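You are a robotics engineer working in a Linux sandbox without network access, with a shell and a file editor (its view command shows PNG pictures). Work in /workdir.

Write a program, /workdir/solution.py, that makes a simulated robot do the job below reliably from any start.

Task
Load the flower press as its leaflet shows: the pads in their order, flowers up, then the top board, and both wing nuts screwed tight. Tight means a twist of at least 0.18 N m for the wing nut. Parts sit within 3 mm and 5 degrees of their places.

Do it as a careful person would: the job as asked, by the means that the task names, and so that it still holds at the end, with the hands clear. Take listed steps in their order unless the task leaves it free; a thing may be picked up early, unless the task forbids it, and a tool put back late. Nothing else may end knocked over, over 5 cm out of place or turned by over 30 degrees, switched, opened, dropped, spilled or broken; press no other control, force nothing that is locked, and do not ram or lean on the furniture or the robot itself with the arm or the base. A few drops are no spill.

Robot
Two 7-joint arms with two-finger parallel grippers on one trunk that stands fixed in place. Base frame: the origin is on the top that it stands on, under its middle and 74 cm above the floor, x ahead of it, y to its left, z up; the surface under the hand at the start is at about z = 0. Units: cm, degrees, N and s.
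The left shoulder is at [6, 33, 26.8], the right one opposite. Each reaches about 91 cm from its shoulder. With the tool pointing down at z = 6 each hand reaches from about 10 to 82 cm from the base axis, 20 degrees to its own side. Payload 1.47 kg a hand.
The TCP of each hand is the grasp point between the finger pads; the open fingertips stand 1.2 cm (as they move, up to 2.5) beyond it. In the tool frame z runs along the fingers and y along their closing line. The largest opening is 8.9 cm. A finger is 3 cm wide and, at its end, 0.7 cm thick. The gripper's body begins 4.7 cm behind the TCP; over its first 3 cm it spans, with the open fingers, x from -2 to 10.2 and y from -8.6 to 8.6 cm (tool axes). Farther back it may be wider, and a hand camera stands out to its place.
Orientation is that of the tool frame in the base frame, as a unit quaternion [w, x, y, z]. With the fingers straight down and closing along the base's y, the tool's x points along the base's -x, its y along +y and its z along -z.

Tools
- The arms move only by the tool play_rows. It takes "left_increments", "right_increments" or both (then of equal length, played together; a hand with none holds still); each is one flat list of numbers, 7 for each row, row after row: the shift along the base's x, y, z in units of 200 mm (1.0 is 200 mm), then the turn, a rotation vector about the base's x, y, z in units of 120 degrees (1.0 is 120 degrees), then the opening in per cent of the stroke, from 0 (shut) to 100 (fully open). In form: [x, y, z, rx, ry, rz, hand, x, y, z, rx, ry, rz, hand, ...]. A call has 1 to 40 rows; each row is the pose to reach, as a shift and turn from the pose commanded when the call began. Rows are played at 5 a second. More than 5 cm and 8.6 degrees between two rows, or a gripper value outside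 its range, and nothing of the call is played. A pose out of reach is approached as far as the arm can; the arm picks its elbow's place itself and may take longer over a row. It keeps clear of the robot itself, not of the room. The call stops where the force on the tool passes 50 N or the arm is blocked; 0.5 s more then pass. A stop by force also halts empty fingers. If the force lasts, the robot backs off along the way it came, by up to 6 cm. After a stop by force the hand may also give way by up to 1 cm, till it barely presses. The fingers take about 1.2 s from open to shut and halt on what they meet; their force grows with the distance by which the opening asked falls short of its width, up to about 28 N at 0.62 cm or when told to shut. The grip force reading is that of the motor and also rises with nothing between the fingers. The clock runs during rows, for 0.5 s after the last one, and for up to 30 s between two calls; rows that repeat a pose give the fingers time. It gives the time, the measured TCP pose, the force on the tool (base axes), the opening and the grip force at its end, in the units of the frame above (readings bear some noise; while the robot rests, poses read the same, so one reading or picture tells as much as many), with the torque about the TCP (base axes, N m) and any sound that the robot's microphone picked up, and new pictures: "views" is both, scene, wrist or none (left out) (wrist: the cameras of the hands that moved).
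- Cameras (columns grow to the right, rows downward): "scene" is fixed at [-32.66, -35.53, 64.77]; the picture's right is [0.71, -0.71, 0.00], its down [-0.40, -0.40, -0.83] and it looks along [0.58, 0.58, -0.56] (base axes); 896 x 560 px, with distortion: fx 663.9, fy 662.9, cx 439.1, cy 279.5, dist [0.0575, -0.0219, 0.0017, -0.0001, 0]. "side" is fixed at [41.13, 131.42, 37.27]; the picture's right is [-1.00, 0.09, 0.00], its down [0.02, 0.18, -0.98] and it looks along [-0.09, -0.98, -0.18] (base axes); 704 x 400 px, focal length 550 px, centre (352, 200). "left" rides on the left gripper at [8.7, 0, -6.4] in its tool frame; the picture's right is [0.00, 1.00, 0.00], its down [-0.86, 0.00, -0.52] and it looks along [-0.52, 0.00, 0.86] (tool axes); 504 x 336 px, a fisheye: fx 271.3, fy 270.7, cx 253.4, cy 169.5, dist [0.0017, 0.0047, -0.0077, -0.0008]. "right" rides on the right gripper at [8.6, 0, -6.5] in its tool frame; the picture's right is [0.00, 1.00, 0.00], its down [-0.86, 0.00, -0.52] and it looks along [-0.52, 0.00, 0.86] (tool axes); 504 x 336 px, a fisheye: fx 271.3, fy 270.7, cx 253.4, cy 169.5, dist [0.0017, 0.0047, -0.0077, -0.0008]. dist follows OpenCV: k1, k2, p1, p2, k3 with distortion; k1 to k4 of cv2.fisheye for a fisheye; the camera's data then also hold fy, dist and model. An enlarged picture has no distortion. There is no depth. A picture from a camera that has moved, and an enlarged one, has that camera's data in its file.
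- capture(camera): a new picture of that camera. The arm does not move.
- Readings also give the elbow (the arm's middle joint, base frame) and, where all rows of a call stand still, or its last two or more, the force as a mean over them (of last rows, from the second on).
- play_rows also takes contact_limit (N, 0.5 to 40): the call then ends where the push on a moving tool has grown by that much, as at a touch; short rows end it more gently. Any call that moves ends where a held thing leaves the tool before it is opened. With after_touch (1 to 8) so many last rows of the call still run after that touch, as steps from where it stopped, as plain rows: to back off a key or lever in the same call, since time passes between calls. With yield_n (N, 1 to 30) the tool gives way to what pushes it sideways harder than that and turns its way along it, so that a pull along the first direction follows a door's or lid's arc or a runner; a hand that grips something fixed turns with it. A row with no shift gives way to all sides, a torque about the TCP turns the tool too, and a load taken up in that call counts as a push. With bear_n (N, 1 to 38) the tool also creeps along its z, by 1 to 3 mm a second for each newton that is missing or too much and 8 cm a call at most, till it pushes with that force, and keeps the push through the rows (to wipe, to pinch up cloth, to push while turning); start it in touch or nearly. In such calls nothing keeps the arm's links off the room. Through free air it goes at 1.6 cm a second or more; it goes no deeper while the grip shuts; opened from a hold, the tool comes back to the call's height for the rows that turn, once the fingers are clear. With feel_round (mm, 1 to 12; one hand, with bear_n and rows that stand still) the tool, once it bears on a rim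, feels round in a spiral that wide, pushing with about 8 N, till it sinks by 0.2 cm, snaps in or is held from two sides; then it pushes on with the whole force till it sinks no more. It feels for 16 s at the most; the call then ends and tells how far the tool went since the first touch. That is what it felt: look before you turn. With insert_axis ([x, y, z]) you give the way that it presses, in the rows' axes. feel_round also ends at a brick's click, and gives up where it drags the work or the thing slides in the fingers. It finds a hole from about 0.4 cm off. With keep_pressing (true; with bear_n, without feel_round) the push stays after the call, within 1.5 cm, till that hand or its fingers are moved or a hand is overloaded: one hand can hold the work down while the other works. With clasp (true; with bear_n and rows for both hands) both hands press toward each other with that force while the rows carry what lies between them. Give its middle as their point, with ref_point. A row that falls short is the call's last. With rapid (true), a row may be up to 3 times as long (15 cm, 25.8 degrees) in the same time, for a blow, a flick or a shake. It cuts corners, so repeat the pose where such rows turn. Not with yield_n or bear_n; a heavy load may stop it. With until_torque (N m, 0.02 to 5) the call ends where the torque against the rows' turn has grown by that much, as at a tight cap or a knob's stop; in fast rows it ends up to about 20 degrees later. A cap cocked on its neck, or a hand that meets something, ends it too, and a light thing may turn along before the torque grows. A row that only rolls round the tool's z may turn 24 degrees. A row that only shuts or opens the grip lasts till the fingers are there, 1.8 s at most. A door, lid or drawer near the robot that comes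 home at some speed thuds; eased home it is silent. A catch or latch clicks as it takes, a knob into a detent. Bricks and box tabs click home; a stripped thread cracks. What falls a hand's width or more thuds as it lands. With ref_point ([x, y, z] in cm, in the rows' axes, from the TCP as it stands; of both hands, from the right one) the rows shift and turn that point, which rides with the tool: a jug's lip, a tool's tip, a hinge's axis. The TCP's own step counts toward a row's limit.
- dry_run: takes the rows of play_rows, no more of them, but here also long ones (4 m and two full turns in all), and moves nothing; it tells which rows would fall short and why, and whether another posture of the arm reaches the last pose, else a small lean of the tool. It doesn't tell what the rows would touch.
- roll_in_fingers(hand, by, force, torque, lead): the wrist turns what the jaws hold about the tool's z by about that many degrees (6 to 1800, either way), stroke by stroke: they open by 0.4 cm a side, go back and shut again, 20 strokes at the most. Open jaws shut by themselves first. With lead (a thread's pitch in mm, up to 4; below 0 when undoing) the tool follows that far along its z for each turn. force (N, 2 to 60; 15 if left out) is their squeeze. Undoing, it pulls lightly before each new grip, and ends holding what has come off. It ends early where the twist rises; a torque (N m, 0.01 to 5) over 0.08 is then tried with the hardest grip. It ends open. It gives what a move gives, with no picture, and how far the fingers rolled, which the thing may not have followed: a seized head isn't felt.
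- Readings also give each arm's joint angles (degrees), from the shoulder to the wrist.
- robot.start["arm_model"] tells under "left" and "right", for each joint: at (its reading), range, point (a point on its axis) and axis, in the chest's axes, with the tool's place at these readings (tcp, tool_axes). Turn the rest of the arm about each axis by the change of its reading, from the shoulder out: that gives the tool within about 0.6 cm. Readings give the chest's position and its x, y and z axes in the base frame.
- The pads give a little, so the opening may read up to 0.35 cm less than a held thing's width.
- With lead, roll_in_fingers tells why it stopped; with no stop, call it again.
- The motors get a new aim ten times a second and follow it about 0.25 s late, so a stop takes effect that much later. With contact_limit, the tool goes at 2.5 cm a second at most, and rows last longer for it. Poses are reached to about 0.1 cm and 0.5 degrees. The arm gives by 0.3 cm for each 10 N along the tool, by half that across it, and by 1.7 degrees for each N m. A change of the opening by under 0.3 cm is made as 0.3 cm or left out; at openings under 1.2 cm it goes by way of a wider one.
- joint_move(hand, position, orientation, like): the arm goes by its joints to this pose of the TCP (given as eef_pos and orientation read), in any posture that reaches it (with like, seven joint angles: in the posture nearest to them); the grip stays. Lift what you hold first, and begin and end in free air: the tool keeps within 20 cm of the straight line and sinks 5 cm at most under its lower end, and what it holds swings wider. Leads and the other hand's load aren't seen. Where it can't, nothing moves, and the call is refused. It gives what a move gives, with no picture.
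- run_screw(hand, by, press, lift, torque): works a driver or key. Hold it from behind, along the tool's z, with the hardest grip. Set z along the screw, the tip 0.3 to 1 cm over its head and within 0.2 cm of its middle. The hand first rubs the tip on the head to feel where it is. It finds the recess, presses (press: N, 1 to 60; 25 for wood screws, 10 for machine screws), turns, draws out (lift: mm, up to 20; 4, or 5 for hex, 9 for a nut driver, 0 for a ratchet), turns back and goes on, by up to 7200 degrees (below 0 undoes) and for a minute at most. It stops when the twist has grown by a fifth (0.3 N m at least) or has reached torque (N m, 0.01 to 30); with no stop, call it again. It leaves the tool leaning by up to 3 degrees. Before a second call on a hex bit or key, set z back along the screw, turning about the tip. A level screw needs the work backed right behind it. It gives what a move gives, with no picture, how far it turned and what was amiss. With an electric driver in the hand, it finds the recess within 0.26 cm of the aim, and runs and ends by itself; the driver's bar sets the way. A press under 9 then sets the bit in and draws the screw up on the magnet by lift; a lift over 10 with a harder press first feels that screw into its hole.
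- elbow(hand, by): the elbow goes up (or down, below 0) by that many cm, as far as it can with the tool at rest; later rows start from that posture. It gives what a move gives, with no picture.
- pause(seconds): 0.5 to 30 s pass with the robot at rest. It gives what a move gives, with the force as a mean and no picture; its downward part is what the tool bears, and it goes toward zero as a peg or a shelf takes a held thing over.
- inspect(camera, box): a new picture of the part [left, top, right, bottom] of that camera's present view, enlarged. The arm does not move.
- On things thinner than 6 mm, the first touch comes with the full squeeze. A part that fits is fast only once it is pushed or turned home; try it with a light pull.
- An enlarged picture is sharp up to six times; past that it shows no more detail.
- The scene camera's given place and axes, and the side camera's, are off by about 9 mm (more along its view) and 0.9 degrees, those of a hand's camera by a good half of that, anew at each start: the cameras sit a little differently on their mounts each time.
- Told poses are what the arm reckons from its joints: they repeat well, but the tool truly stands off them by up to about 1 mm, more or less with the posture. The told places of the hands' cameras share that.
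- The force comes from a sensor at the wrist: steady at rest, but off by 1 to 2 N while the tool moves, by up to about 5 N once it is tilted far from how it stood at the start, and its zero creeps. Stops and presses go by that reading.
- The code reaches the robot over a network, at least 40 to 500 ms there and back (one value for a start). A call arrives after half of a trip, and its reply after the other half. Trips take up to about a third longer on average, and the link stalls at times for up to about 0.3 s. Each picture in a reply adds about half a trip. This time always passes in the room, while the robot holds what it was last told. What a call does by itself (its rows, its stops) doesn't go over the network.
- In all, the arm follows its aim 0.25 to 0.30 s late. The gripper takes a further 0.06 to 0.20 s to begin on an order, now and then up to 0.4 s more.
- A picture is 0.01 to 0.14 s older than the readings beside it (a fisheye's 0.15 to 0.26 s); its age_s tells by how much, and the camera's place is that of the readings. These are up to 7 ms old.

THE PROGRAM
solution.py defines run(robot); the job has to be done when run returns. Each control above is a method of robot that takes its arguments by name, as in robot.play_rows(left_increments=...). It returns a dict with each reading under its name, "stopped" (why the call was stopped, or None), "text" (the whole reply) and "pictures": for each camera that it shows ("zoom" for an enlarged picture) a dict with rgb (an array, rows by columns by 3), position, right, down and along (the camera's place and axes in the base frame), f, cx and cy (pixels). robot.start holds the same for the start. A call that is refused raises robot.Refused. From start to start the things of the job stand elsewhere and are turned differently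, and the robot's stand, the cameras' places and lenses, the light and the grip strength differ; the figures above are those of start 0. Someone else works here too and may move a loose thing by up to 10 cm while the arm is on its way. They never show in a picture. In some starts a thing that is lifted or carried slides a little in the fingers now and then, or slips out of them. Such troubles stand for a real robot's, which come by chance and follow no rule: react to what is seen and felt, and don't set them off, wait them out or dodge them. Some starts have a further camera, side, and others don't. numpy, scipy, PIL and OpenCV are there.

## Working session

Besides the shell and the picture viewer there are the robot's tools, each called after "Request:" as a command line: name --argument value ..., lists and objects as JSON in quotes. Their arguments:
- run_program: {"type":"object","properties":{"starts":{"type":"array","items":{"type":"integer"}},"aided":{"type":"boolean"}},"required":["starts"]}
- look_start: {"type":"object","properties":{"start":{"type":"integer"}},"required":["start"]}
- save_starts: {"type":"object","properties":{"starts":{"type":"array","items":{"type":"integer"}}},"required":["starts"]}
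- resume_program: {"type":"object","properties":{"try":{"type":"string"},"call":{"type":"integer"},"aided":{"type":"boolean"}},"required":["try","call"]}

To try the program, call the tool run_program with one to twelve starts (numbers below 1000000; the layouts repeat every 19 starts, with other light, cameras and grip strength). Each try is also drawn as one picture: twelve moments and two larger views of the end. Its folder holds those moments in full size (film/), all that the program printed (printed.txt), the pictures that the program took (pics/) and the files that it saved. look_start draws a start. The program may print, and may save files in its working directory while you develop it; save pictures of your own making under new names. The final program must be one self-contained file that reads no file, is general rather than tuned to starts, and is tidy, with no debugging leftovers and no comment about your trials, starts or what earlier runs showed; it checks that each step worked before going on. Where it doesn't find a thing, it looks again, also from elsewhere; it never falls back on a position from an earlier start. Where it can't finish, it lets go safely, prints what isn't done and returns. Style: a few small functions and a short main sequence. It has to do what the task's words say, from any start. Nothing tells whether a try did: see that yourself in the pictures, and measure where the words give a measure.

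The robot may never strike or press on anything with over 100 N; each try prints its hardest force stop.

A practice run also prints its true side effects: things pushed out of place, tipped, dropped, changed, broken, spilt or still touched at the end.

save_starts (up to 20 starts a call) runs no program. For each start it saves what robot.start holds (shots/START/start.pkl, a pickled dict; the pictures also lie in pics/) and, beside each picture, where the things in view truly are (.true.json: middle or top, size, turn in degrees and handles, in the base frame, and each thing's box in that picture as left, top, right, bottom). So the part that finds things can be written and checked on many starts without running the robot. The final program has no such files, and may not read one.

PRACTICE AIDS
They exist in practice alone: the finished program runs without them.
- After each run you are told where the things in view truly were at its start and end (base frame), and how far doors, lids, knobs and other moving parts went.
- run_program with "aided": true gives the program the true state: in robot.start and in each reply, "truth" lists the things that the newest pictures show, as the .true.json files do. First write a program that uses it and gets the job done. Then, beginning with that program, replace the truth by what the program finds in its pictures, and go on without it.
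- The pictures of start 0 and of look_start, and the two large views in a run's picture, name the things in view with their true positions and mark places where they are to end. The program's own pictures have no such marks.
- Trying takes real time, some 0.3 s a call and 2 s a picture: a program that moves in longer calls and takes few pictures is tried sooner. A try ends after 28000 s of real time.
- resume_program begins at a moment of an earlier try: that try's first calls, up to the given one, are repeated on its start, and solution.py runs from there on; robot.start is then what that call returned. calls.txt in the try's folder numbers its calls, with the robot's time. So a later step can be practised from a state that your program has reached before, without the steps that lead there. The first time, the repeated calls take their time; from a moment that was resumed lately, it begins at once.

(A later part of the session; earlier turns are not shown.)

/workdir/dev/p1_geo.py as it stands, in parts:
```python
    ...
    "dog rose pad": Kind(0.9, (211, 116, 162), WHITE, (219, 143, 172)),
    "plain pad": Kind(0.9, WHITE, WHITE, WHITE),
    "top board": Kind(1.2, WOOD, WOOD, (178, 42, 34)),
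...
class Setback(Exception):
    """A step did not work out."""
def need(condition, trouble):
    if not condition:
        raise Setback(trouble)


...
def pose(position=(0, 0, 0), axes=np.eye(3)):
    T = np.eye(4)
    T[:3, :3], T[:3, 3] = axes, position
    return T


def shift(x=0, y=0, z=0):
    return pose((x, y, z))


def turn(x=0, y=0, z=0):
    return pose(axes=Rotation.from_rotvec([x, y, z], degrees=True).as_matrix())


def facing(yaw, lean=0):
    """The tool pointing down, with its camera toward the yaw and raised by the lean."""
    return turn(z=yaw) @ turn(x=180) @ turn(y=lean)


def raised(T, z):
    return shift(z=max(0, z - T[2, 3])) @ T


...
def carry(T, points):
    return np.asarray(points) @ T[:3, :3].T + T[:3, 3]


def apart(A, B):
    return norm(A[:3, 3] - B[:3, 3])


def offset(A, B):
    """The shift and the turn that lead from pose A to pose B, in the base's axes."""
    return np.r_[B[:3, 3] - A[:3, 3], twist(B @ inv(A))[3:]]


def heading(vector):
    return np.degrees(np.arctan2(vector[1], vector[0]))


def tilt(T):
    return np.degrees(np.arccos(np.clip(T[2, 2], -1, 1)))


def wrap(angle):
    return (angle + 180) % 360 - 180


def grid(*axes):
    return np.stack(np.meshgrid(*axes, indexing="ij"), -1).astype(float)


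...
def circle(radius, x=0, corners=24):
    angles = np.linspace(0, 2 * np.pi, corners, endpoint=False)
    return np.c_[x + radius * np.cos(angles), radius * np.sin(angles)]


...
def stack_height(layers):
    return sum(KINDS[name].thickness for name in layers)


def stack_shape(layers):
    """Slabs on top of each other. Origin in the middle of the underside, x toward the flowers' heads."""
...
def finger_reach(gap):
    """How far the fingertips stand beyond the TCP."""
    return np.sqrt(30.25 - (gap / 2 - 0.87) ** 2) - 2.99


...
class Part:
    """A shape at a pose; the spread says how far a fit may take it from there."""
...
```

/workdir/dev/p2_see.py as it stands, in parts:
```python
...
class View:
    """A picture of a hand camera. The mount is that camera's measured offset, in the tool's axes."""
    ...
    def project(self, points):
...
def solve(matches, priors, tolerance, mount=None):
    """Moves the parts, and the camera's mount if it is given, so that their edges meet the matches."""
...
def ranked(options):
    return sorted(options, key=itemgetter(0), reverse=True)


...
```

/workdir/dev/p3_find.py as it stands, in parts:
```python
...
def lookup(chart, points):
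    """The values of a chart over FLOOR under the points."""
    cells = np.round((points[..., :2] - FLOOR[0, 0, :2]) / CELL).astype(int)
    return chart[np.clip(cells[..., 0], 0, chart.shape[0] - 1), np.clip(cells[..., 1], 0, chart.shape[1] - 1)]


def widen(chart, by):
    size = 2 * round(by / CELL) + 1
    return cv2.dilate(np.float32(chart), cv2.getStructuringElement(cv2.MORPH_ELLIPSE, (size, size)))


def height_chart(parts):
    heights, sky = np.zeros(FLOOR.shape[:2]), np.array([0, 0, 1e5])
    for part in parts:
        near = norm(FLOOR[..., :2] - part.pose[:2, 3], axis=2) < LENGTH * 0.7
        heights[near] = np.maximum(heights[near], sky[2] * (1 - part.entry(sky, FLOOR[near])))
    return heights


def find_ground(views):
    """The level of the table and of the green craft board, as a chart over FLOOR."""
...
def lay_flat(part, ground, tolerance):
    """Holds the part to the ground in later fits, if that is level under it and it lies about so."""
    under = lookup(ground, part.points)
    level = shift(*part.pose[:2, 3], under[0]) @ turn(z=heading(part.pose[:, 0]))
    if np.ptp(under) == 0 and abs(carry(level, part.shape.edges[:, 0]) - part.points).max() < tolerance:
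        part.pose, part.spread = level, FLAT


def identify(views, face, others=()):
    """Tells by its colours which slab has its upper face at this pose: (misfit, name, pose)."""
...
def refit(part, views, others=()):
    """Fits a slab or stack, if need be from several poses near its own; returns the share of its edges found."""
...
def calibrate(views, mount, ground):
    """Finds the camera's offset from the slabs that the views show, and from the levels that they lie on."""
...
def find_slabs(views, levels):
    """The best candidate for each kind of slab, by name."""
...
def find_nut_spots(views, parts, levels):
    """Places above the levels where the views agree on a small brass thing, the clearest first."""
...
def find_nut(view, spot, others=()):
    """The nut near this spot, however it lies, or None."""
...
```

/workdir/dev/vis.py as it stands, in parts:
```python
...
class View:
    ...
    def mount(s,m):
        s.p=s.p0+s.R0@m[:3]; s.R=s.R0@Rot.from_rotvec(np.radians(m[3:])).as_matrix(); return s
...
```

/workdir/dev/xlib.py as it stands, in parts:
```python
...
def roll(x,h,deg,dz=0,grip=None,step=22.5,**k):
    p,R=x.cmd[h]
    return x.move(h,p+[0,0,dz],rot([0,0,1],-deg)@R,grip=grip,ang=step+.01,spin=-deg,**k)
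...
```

```bash
cd /workdir && cat > dev/p4_arm.py <<'E'


# ---------------------------------------------------------------- the arms

OPEN, HIGH, TOUCH = 8.88, 14, 6
ROW_UNITS = np.array([20, 20, 20, 120, 120, 120, OPEN / 100])


class Arm:
    """One arm, its gripper and its camera. The aim is the pose last commanded, the tool the pose measured."""

    def __init__(self, robot, side, resting):
        self.robot, self.side, self.resting = robot, side, np.array(resting, float)
        self.model = {key: np.array(value) for key, value in robot.start["arm_model"][side].items()}
        self.foot = self.model["point"][0, :2]
        self.read(robot.start)
        self.aim, self.opening, self.mount = self.tool, OPEN, np.zeros(6)
        self.camera = View(robot.start["pictures"][side], self.tool, self.gap, self.mount)

    def read(self, reply):
        position, orientation, self.force, self.moment, self.gap, self.joints = (
            np.array(reply[f"{self.side}_{key}"])
            for key in ("eef_pos", "orientation", "wrist_force", "moment", "finger_gap", "joint angles"))
        self.tool = pose(position, Rotation.from_quat(np.roll(orientation, -1)).as_matrix())
        self.stopped = reply["stopped"] or ""

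    def call(self, name, **arguments):
        try:
            return getattr(self.robot, name)(**arguments)
        except self.robot.Refused as refusal:
            raise Setback(f"{name} was refused: {refusal}") from None

    def forward(self, joints):
        """The tool's pose at these joint angles, and how each joint moves it."""
        T, axes, points = pose(self.robot.start["chest position"]), [], []
        for axis, point, angle in zip(self.model["axis"], self.model["point"], joints - self.model["at"]):
            axes.append(T[:3, :3] @ axis)
            points.append(carry(T, point))
            T = T @ pose(point) @ turn(*axis * angle) @ pose(-point)
        T = T @ pose(self.model["tcp"], self.model["tool_axes"].T)
        return T, np.c_[np.radians(np.cross(axes, T[:3, 3] - points)), axes].T

    def posture(self, T):
        """Joint angles that reach the pose with the elbow up, or None."""
        sense, bearing = np.sign(self.model["axis"][0, 2]), heading(T[:2, 3] - self.foot)
        joints = np.array([sense * bearing, 0, 0, 125, 0, 55, sense * wrap(bearing - 90 - heading(T[:, 1]))])
        weights = np.array([1, 1, 1, 0.2, 0.2, 0.2])
        for _ in range(30):
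            now, rates = self.forward(joints)
            error, rates = offset(now, T) * weights, rates * weights[:, None] * [1, 1, 0, 1, 1, 1, 1]
            if norm(error) < 0.05:
                joints[6] = wrap(joints[6])
                low, high = self.model["range"].T
                return joints if ((joints > low + 9) & (joints < high - 9)).all() else None
            step = np.linalg.solve(rates.T @ rates + 2e-4 * np.eye(7), rates.T @ error)
            joints = joints + step * min(1, 25 / abs(step).max())
        return None

    def travel(self, T, joints=None):
        """Goes through free air by the joints, in pieces where the tool would swing wide or sag."""
        joints = self.posture(T) if joints is None else joints
        need(joints is not None, "a pose is out of reach")
        swung, straight = self.forward((self.joints + joints) / 2)[0], (self.tool[:3, 3] + T[:3, 3]) / 2
        halfway, stray = pose(straight, swung[:3, :3]), swung[:3, 3] - straight
        if apart(self.tool, T) > 12 and (norm(stray) > 4 or stray[2] < -0.7) and self.posture(halfway) is not None:
            self.travel(halfway)
            return self.travel(T, joints)
        if norm(offset(self.aim, T)) > 0.01:
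            orientation = np.roll(Rotation.from_matrix(T[:3, :3]).as_quat(), 1)
            self.read(self.call("joint_move", hand=self.side, position=T[:3, 3].tolist(),
                                orientation=orientation.tolist(), like=joints.tolist()))
            self.aim = self.tool if self.stopped else T
            need(not self.stopped and apart(self.tool, T) < 1, f"the {self.side} arm fell short: {self.stopped}")

    def glide(self, way, count, **limits):
        """Shifts and turns the tool evenly over so many rows, or till one of the limits stops it."""
        count = int(np.clip(np.ceil(count), 1, 40))
        rows = np.c_[np.outer(np.arange(1, count + 1) / count, way), np.full(count, self.opening)] / ROW_UNITS
        self.read(self.call("play_rows", **{f"{self.side}_increments": rows.ravel().tolist()}, **limits))
        if "row's line" in self.stopped:
            way = way * (offset(self.aim, self.tool) @ way) / (way @ way)
        elif self.stopped:
            way = offset(self.aim, self.tool)
        self.aim = pose(self.aim[:3, 3] + way[:3], turn(*way[3:])[:3, :3] @ self.aim[:3, :3])
        need(not self.stopped or "asked" in self.stopped, self.stopped)

    def move(self, T):
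        way = offset(self.aim, T)
        self.glide(way, max(norm(way[:3]) / 2.5, norm(way[3:]) / 6))

    def feel(self, T, step=0.5):
        """Moves slowly toward the pose and stops at a touch."""
        way = offset(self.aim, T)
        self.glide(way, max(norm(way[:3]) / step, norm(way[3:]) / 6), contact_limit=TOUCH)

    def rise(self, z=HIGH):
        if self.aim[2, 3] < z - 0.1:
            self.move(raised(self.aim, z))

    def grip(self, opening):
        self.opening = min(opening, OPEN)
        self.glide(np.zeros(6), 1)

    def rest(self):
        self.rise()
        self.travel(self.forward(self.resting)[0], self.resting)

    def look(self, point=None):
        """A picture of the hand's camera; given a point, an enlarged one of what is around it."""
        self.read(self.call("pause", seconds=0.5))
        if point is None:
            picture = self.call("capture", camera=self.side)["pictures"][self.side]
        else:
            self.camera.tool = self.tool
            centre, half = self.camera.project(point), 3.4 * self.camera.lens["f"] / norm(point - self.camera.eye)
            box = np.clip([centre - half, centre + half], 0, self.camera.image.shape[1::-1])
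            picture = self.call("inspect", camera=self.side, box=box.astype(int).ravel().tolist())["pictures"]["zoom"]
        return View(picture, self.tool, self.gap, self.mount)


# ---------------------------------------------------------------- ways to take hold

Grasp = namedtuple("Grasp", "pose width opening")
BOSS, WING_TIPS, NUT_GRIP, CLEAR_OF_WINGS = 1.8, 3.9, 2.68, 4.8


def grasp_at(point, yaw, lean, width, depth, slack=1.4):
    """Fingers that close across the yaw and reach this deep past a point of the part."""
    return Grasp(pose(point) @ facing(yaw, lean) @ shift(z=depth - finger_reach(width)), width, width + slack)


def hand_points(grasp):
    """Points of the hand that could meet something as it comes down and closes."""
    across, side = np.linspace(-1.5, 1.5, 5), np.array([-0.5, 0.5])
    tips = [grid(across, side * (gap + 0.7), [finger_reach(gap)]) for gap in (grasp.width, grasp.opening)]
    knuckles = grid(across, side * (grasp.opening + 4.4), [finger_reach(grasp.opening) - 2.4])
    body = grid([-2, -1, 0, 1, 2], np.linspace(-8.6, 8.6, 19), [-4.7])
    camera = grid(np.linspace(2.2, 10.2, 9), [-2.4, -1.2, 0, 1.2, 2.4], [-4.7])
    wrist = [np.c_[circle(5.3), np.full(24, z)] for z in (-13, -21, -29)]
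    return np.concatenate([points.reshape(-1, 3) for points in (*tips, knuckles, body, camera, *wrist)])


SLAB_GRASPS = [grasp_at((x, 0, 0.6), yaw, lean, WIDTH, depth - abs(lean) / 50)
               for lean in (0, 20, -20) for depth in (0.48, 0.2) for x in (0, 2, -2, 4, -4) for yaw in (0, 180)]
BOLT_GRASPS = [grasp_at((x, 0, 5.5), yaw, lean, 0.8, 2.5, slack=3.5)
               for lean in (0, 15, -15, 30, -30) for x in (-HOLE, HOLE) for yaw in (90, -90)]
PRESS_GRASPS = [grasp_at((x, 0, 5.3), yaw, 0, WIDTH + 0.15, 2.1, slack=2.2) for x in (0, 2, -2) for yaw in (0, 180)]
BOSS_GRASPS = [grasp_at((0, 0, 0.6), yaw, 0, BOSS, depth) for depth in (0.43, 0.2) for yaw in (0, 180)]
NUT_GRASPS = [grasp_at((0, 0, z), yaw + way, lean, width, depth)
              for z, yaw, width in ((0.6, 0, BOSS), (1.55, 90, WING_TIPS)) for depth in (0.5, 0.2)
              for lean in range(-180, 180, 15) for way in (0, 180)]
E
cat > dev/p5_job.py <<'E'


# ---------------------------------------------------------------- the bench

TOUR = np.array([[26, 44, 0, 25], [24, 18, 0, 25], [24, -12, 0, 25], [28, 0, -90, 20], [27, 20, -160, 15]])
WORKPLACE = np.array([30, 4])


class Bench:
    """Keeps track of what lies where, and moves it about."""

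    def __init__(self, robot):
        self.left = Arm(robot, "left", [60, 0, -100, 95, 0, 85, 0])
        self.right = Arm(robot, "right", [0, -25, 0, 95, 0, 110, 0])
        self.layers, self.press, self.slabs, self.nuts = [BASE], None, {}, []
        self.ground, self.known, self.calibrated = None, False, False
        self.held, self.missed = None, []
        self.random, self.surveys = np.random.default_rng(0), 0

    def parts(self, without=None):
        return [part for part in (self.press, *self.slabs.values(), *self.nuts) if part not in (None, without)]

    def bolt(self, end, z=BOLT_TIP):
        return self.press.pose @ shift(end * HOLE, 0, z)

    def far_edge(self):
        return FLOOR[self.ground > 0, 0].max()

    def obstacles(self, without=None):
        return widen(np.maximum(self.ground, height_chart(self.parts(without))), 0.2)

    def allows(self, arm, T, grasp, heights):
        """Whether the hand fits at this pose, clear of the parts, the leaflet and the robot's columns."""
        points = carry(T, hand_points(grasp))
        floor = np.maximum(lookup(heights, points) - 0.05, 1.4 * (points[:, 0] - self.far_edge() - 0.5))
        columns = norm(points[:, None, :2] - [self.left.foot, self.right.foot, (0, 0)], axis=2)
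        return ((points[:, 2] > floor).all() and columns.min() > 8 and T[2, 2] < -0.4 and abs(T[2, 1]) < 0.55
                and arm.posture(T) is not None and arm.posture(raised(T, HIGH)) is not None)

    # ---- looking

    def look_at(self, point, zoom=False):
        """A view of the point from above, or from as near above it as the left hand gets."""
        arm, heights = self.left, self.obstacles()
        arm.rise()
        for lean, swing in product((0, 30, 55), (0, 45, -45, 90, -90, 135, -135, 180)):
            T = pose(point) @ facing(heading(arm.aim[:, 0]) + swing, lean) @ shift(2 + lean / 12, 0, -12 - lean / 7)
            if self.allows(arm, T, SLAB_GRASPS[0], heights + 4):
                arm.travel(T)
                return arm.look(point if zoom else None)
        raise Setback("there is no place to look from")

    def survey(self):
        """Looks the whole bench over, from other places each time."""
        self.right.rest()
        self.left.rise()
        views = []
        for x, y, yaw, lean in TOUR + self.random.uniform(-1, 1, TOUR.shape) * [2, 4, 30, 5] * min(self.surveys, 1):
            if self.left.posture(shift(x, y, 26) @ facing(yaw, lean)) is not None:
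                self.left.travel(shift(x, y, 26) @ facing(yaw, lean))
                views.append(self.left.look())
        self.surveys += 1
        if not self.calibrated:
            self.left.mount[:] = 0
            self.calibrated = calibrate(views, self.left.mount, find_ground(views)) > 0.6
            need(self.calibrated, "the views do not agree")
        self.ground = find_ground(views)
        slabs = find_slabs(views, {1.6, max(1.6, stack_height(self.layers) + 0.4)})
        self.find_press(views, slabs)
        self.slabs = {name: slab for name, slab in slabs.items() if name not in self.layers}
        for slab in self.slabs.values():
            self.settle(slab, views)
        self.find_nuts(views)
        self.known = True

    def settle(self, part, views):
        """Fits a slab or the press to the views, flat on the ground where it lies so; returns the share found."""
        part.spread = LOOSE
        refit(part, views, self.parts(part))
        lay_flat(part, self.ground, 0.35)
        return fit([part], views, 0.3, self.parts(part))

    def appraise_press(self, views, layers, T):
        """How well the views show a press with these layers near this pose: (share, layers, part)."""
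        press = Part("press", stack_shape(layers), T)
        loose = [slab for slab in self.slabs.values() if slab.name not in layers]
        refit(press, views, loose)
        lay_flat(press, self.ground, 0.35)
        share = fit([press], views, 0.3, loose)
        _, name, top = identify(views, press.pose @ shift(z=stack_height(layers)), loose)
        aligned = top[:, 0] @ press.pose[:, 0] > 0 or KINDS[name].petal == KINDS[name].face
        return share * (name == layers[-1] and aligned and -0.4 < press.pose[2, 3] < 2.5), layers, press

    def find_press(self, views, slabs):
        """Finds the press, on which the next slab may have come to lie."""
        self.slabs, options = slabs, [(0.45, None, None)]
        for layers in (self.layers, list(KINDS)[:len(self.layers) + 1]):
            starts = [self.press.pose] if self.press else []
            if layers[-1] in slabs:
                T = slabs[layers[-1]].pose @ shift(z=-stack_height(layers[:-1]))
                starts.append(T @ turn(z=180) if starts and layers[-1] == "plain pad" and T[:, 0] @ starts[0][:, 0] < 0 else T)
            options += [self.appraise_press(views, layers, T) for T in starts]
        _, layers, press = ranked(options)[0]
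        need(press, "the press is not in sight")
        self.layers, self.press = layers, press

    def find_nuts(self, views):
        self.nuts = []
        levels = np.where((widen(height_chart(self.parts()), 0.6) > 0) | (FLOOR[..., 0] > self.far_edge() + 2), np.nan, 0.6)
        spots = list(find_nut_spots(views, self.parts(), levels)[:6])
        if self.layers == list(KINDS):
            top = height_chart([self.press])
            spots[:0] = [self.bolt(end)[:3, 3] for end in (-1, 1)]
            spots += list(find_nut_spots(views, self.parts(), np.where(top > 0, top, np.nan))[:2])
        for spot in spots:
            if len(self.nuts) < 2 and all(norm(spot - nut.middle) > 2 for nut in self.nuts):
                with suppress(Setback):
                    nut = find_nut(self.look_at(spot, zoom=True), spot, self.parts())
                    self.nuts += [nut] if nut and all(norm(nut.middle - other.middle) > 1 for other in self.nuts) else []

    def look_again(self, part):
        """Measures the part anew from where the left hand is; it has to lie as it did."""
        before = part.points
        if part.shape is NUT:
            view = self.left.look(part.middle)
            fit([part], [view], 0.5, self.parts(part))
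            share = fit([part], [view], 0.15, self.parts(part))
        else:
            share = self.settle(part, [self.left.look()])
        need(share > 0.45 and abs(part.points - before).max() < 1.2, f"the {part.name} is not where it was")

    # ---- moving

    def places(self, part, near, yaws):
        """Level poses for the part, those with room about them and near the given point first."""
        free = height_chart(self.parts(part)) == 0
        room = cv2.distanceTransform(np.uint8(free), cv2.DIST_L2, 5) * CELL
        patch = grid(*(np.linspace(-1, 1, 9) * (size + 1.5) for size in part.shape.edges[:, 0, :2].max(0)), [0])
        options = []
        for x, y, yaw in product(range(24, 36, 2), range(-28, 16, 2), yaws):
            points = carry(shift(x, y) @ turn(z=yaw), patch)
            under, clearance = lookup(self.ground, points), lookup(room, points).min()
            if np.ptp(under) == 0 and clearance > 0.5:
                merit = min(clearance, 6) - norm(near - [x, y]) / 8 - abs(np.sin(np.radians(yaw)))
                options.append((merit, shift(x, y, under.max()) @ turn(z=yaw)))
        return [T for _, T in ranked(options)]

    def plan(self, part, grasps, goals, arms):
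        """The first arm, grasp and goal that suit both where the part lies and the goal, or None."""
        heights = self.obstacles(part)
        for arm in arms:
            usable = [grasp for grasp in grasps if self.allows(arm, part.pose @ grasp.pose, grasp, heights)
                      and all(norm(offset(part.pose @ grasp.pose, T)) > 1.5 for T in self.missed)]
            for goal, grasp in product(goals, usable):
                if self.allows(arm, shift(z=0.6) @ goal @ grasp.pose, grasp, heights):
                    return arm, grasp, goal
        return None

    def pick(self, arm, part, grasp):
        """Takes the part and lifts it over everything else."""
        (self.right if arm is self.left else self.left).rest()
        arm.rise()
        arm.grip(grasp.opening)
        arm.travel(raised(part.pose @ grasp.pose @ shift(z=-3), max(HIGH, part.points[:, 2].max() + 6)))
        if arm is self.left:
            self.look_again(part)
        T = part.pose @ grasp.pose
        self.missed.append(T)
        for goal in (T @ shift(z=-3), T):
            arm.feel(goal)
            need(apart(arm.tool, goal) < 0.4, f"the hand met something over the {part.name}")
        arm.grip(0)
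        need(abs(arm.gap - grasp.width) < 0.4, f"the fingers missed the {part.name}")
        self.missed.pop()
        self.held = arm, T
        below = [other for other in self.parts(part) if other.shape is not NUT or not self.bolt_under(other)]
        lift = max([MAT_HEIGHT, *(other.points[:, 2].max() for other in below)]) + 1.3 - part.points[:, 2].min()
        arm.move(shift(z=max(lift, 1.5)) @ T)
        need(arm.gap > grasp.width - 0.4, f"the {part.name} slipped from the fingers")

    def put(self, arm, T):
        """Sets down what the arm holds, with the tool at about this pose."""
        arm.travel(raised(shift(z=1.5) @ T, arm.aim[2, 3]))
        arm.feel(shift(z=-1) @ T)
        self.release(arm)

    def release(self, arm, by=1.8):
        self.held = None
        arm.grip(arm.gap + by)
        arm.rise(max(HIGH, arm.aim[2, 3] + 3))

    def relocate(self, part, grasps, goals):
        plan = self.plan(part, grasps, goals, (self.left, self.right))
        if plan is None:
            self.missed.clear()
        need(plan, f"no hand gets at the {part.name}")
        arm, grasp, goal = plan
        self.known = False
        self.pick(arm, part, grasp)
        if arm.aim[0, 3] < WORKPLACE[0] - 4:
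            arm.move(shift(WORKPLACE[0] - arm.aim[0, 3]) @ arm.aim)
        self.put(arm, goal @ grasp.pose)
        part.pose = goal

    def set_aside(self, part, grasps):
        """Puts a part that is awkward to take in the open, as upright as the hand can turn it."""
        axis = np.cross(part.pose[:3, 2], [0, 0, 1]) + [1e-9, 0, 0]
        places = self.places(part, WORKPLACE, range(0, 360, 30))[:24]
        goals = []
        for left_over, place in product((0, 12, 24, 36, 180), places):
            T = turn(*axis / norm(axis) * max(0, tilt(part.pose) - left_over)) @ pose(axes=part.pose[:3, :3])
            T = turn(z=-heading(part.pose[:, 0])) @ T
            goals.append(place @ shift(z=-carry(T, part.shape.edges[:, 0])[:, 2].min()) @ T)
        self.relocate(part, sorted(grasps, key=lambda grasp: (part.pose @ grasp.pose)[2, 2].round(1)), goals)

    def bolt_under(self, nut):
        """The end of the press (-1 or 1) whose bolt the nut sits on, else 0."""
        x, y, z = (inv(self.press.pose) @ nut.pose)[:3, 3]
        return int(np.sign(x)) if norm([abs(x) - HOLE, y]) < 0.6 and 5.7 < z < 7.75 and tilt(nut.pose) < 20 else 0

    def let_go(self):
        """Puts back what is still held, opens both hands and lifts them."""
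        self.known = False
        if self.held and self.held[0].gap > 0.4:
            arm, home = self.held
            try:
                self.put(arm, home)
            except Setback:
                with suppress(Setback):
                    arm.feel(shift(z=home[2, 3] - arm.aim[2, 3]) @ arm.aim)
        for arm in (self.left, self.right):
            with suppress(Setback):
                self.release(arm, by=3)


# ---------------------------------------------------------------- the steps; each tells whether it is done

TIGHT, SEATED, HALF_PITCH, TRIES = 0.3, 0.08, 0.0625, 12
PROBES = np.array([[0, 0], [1, 0], [-1, 0], [0, 1], [0, -1], [2, 0], [-2, 0], [1, 1], [-1, -1], [1, -1], [-1, 1]])


def set_out_base(bench):
    """Brings the base to a level place that the left hand can work over."""
    press, heights = bench.press, bench.obstacles(bench.press)
    poses = [bench.bolt(end, 3) @ facing(yaw) for end in (-1, 1) for yaw in (0, 90)]
    if press.spread is FLAT and all(bench.allows(bench.left, shift(z=4) @ T, SLAB_GRASPS[0], heights) for T in poses) \
            and press.pose[0, 3] > 22 and bench.surveys > 1:
        return True
    bench.relocate(press, BOLT_GRASPS, bench.places(press, WORKPLACE, range(0, 360, 30))[:60])
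    return False


def lower_over_tips(arm, seat, grip, step):
    """Lowers a held part over the bolts to its seat, and probes about where it catches on their tips."""
    tip = (seat @ grip)[2, 3] - seat[2, 3] + seat.tip
E
echo
```

```text
(no output)
```

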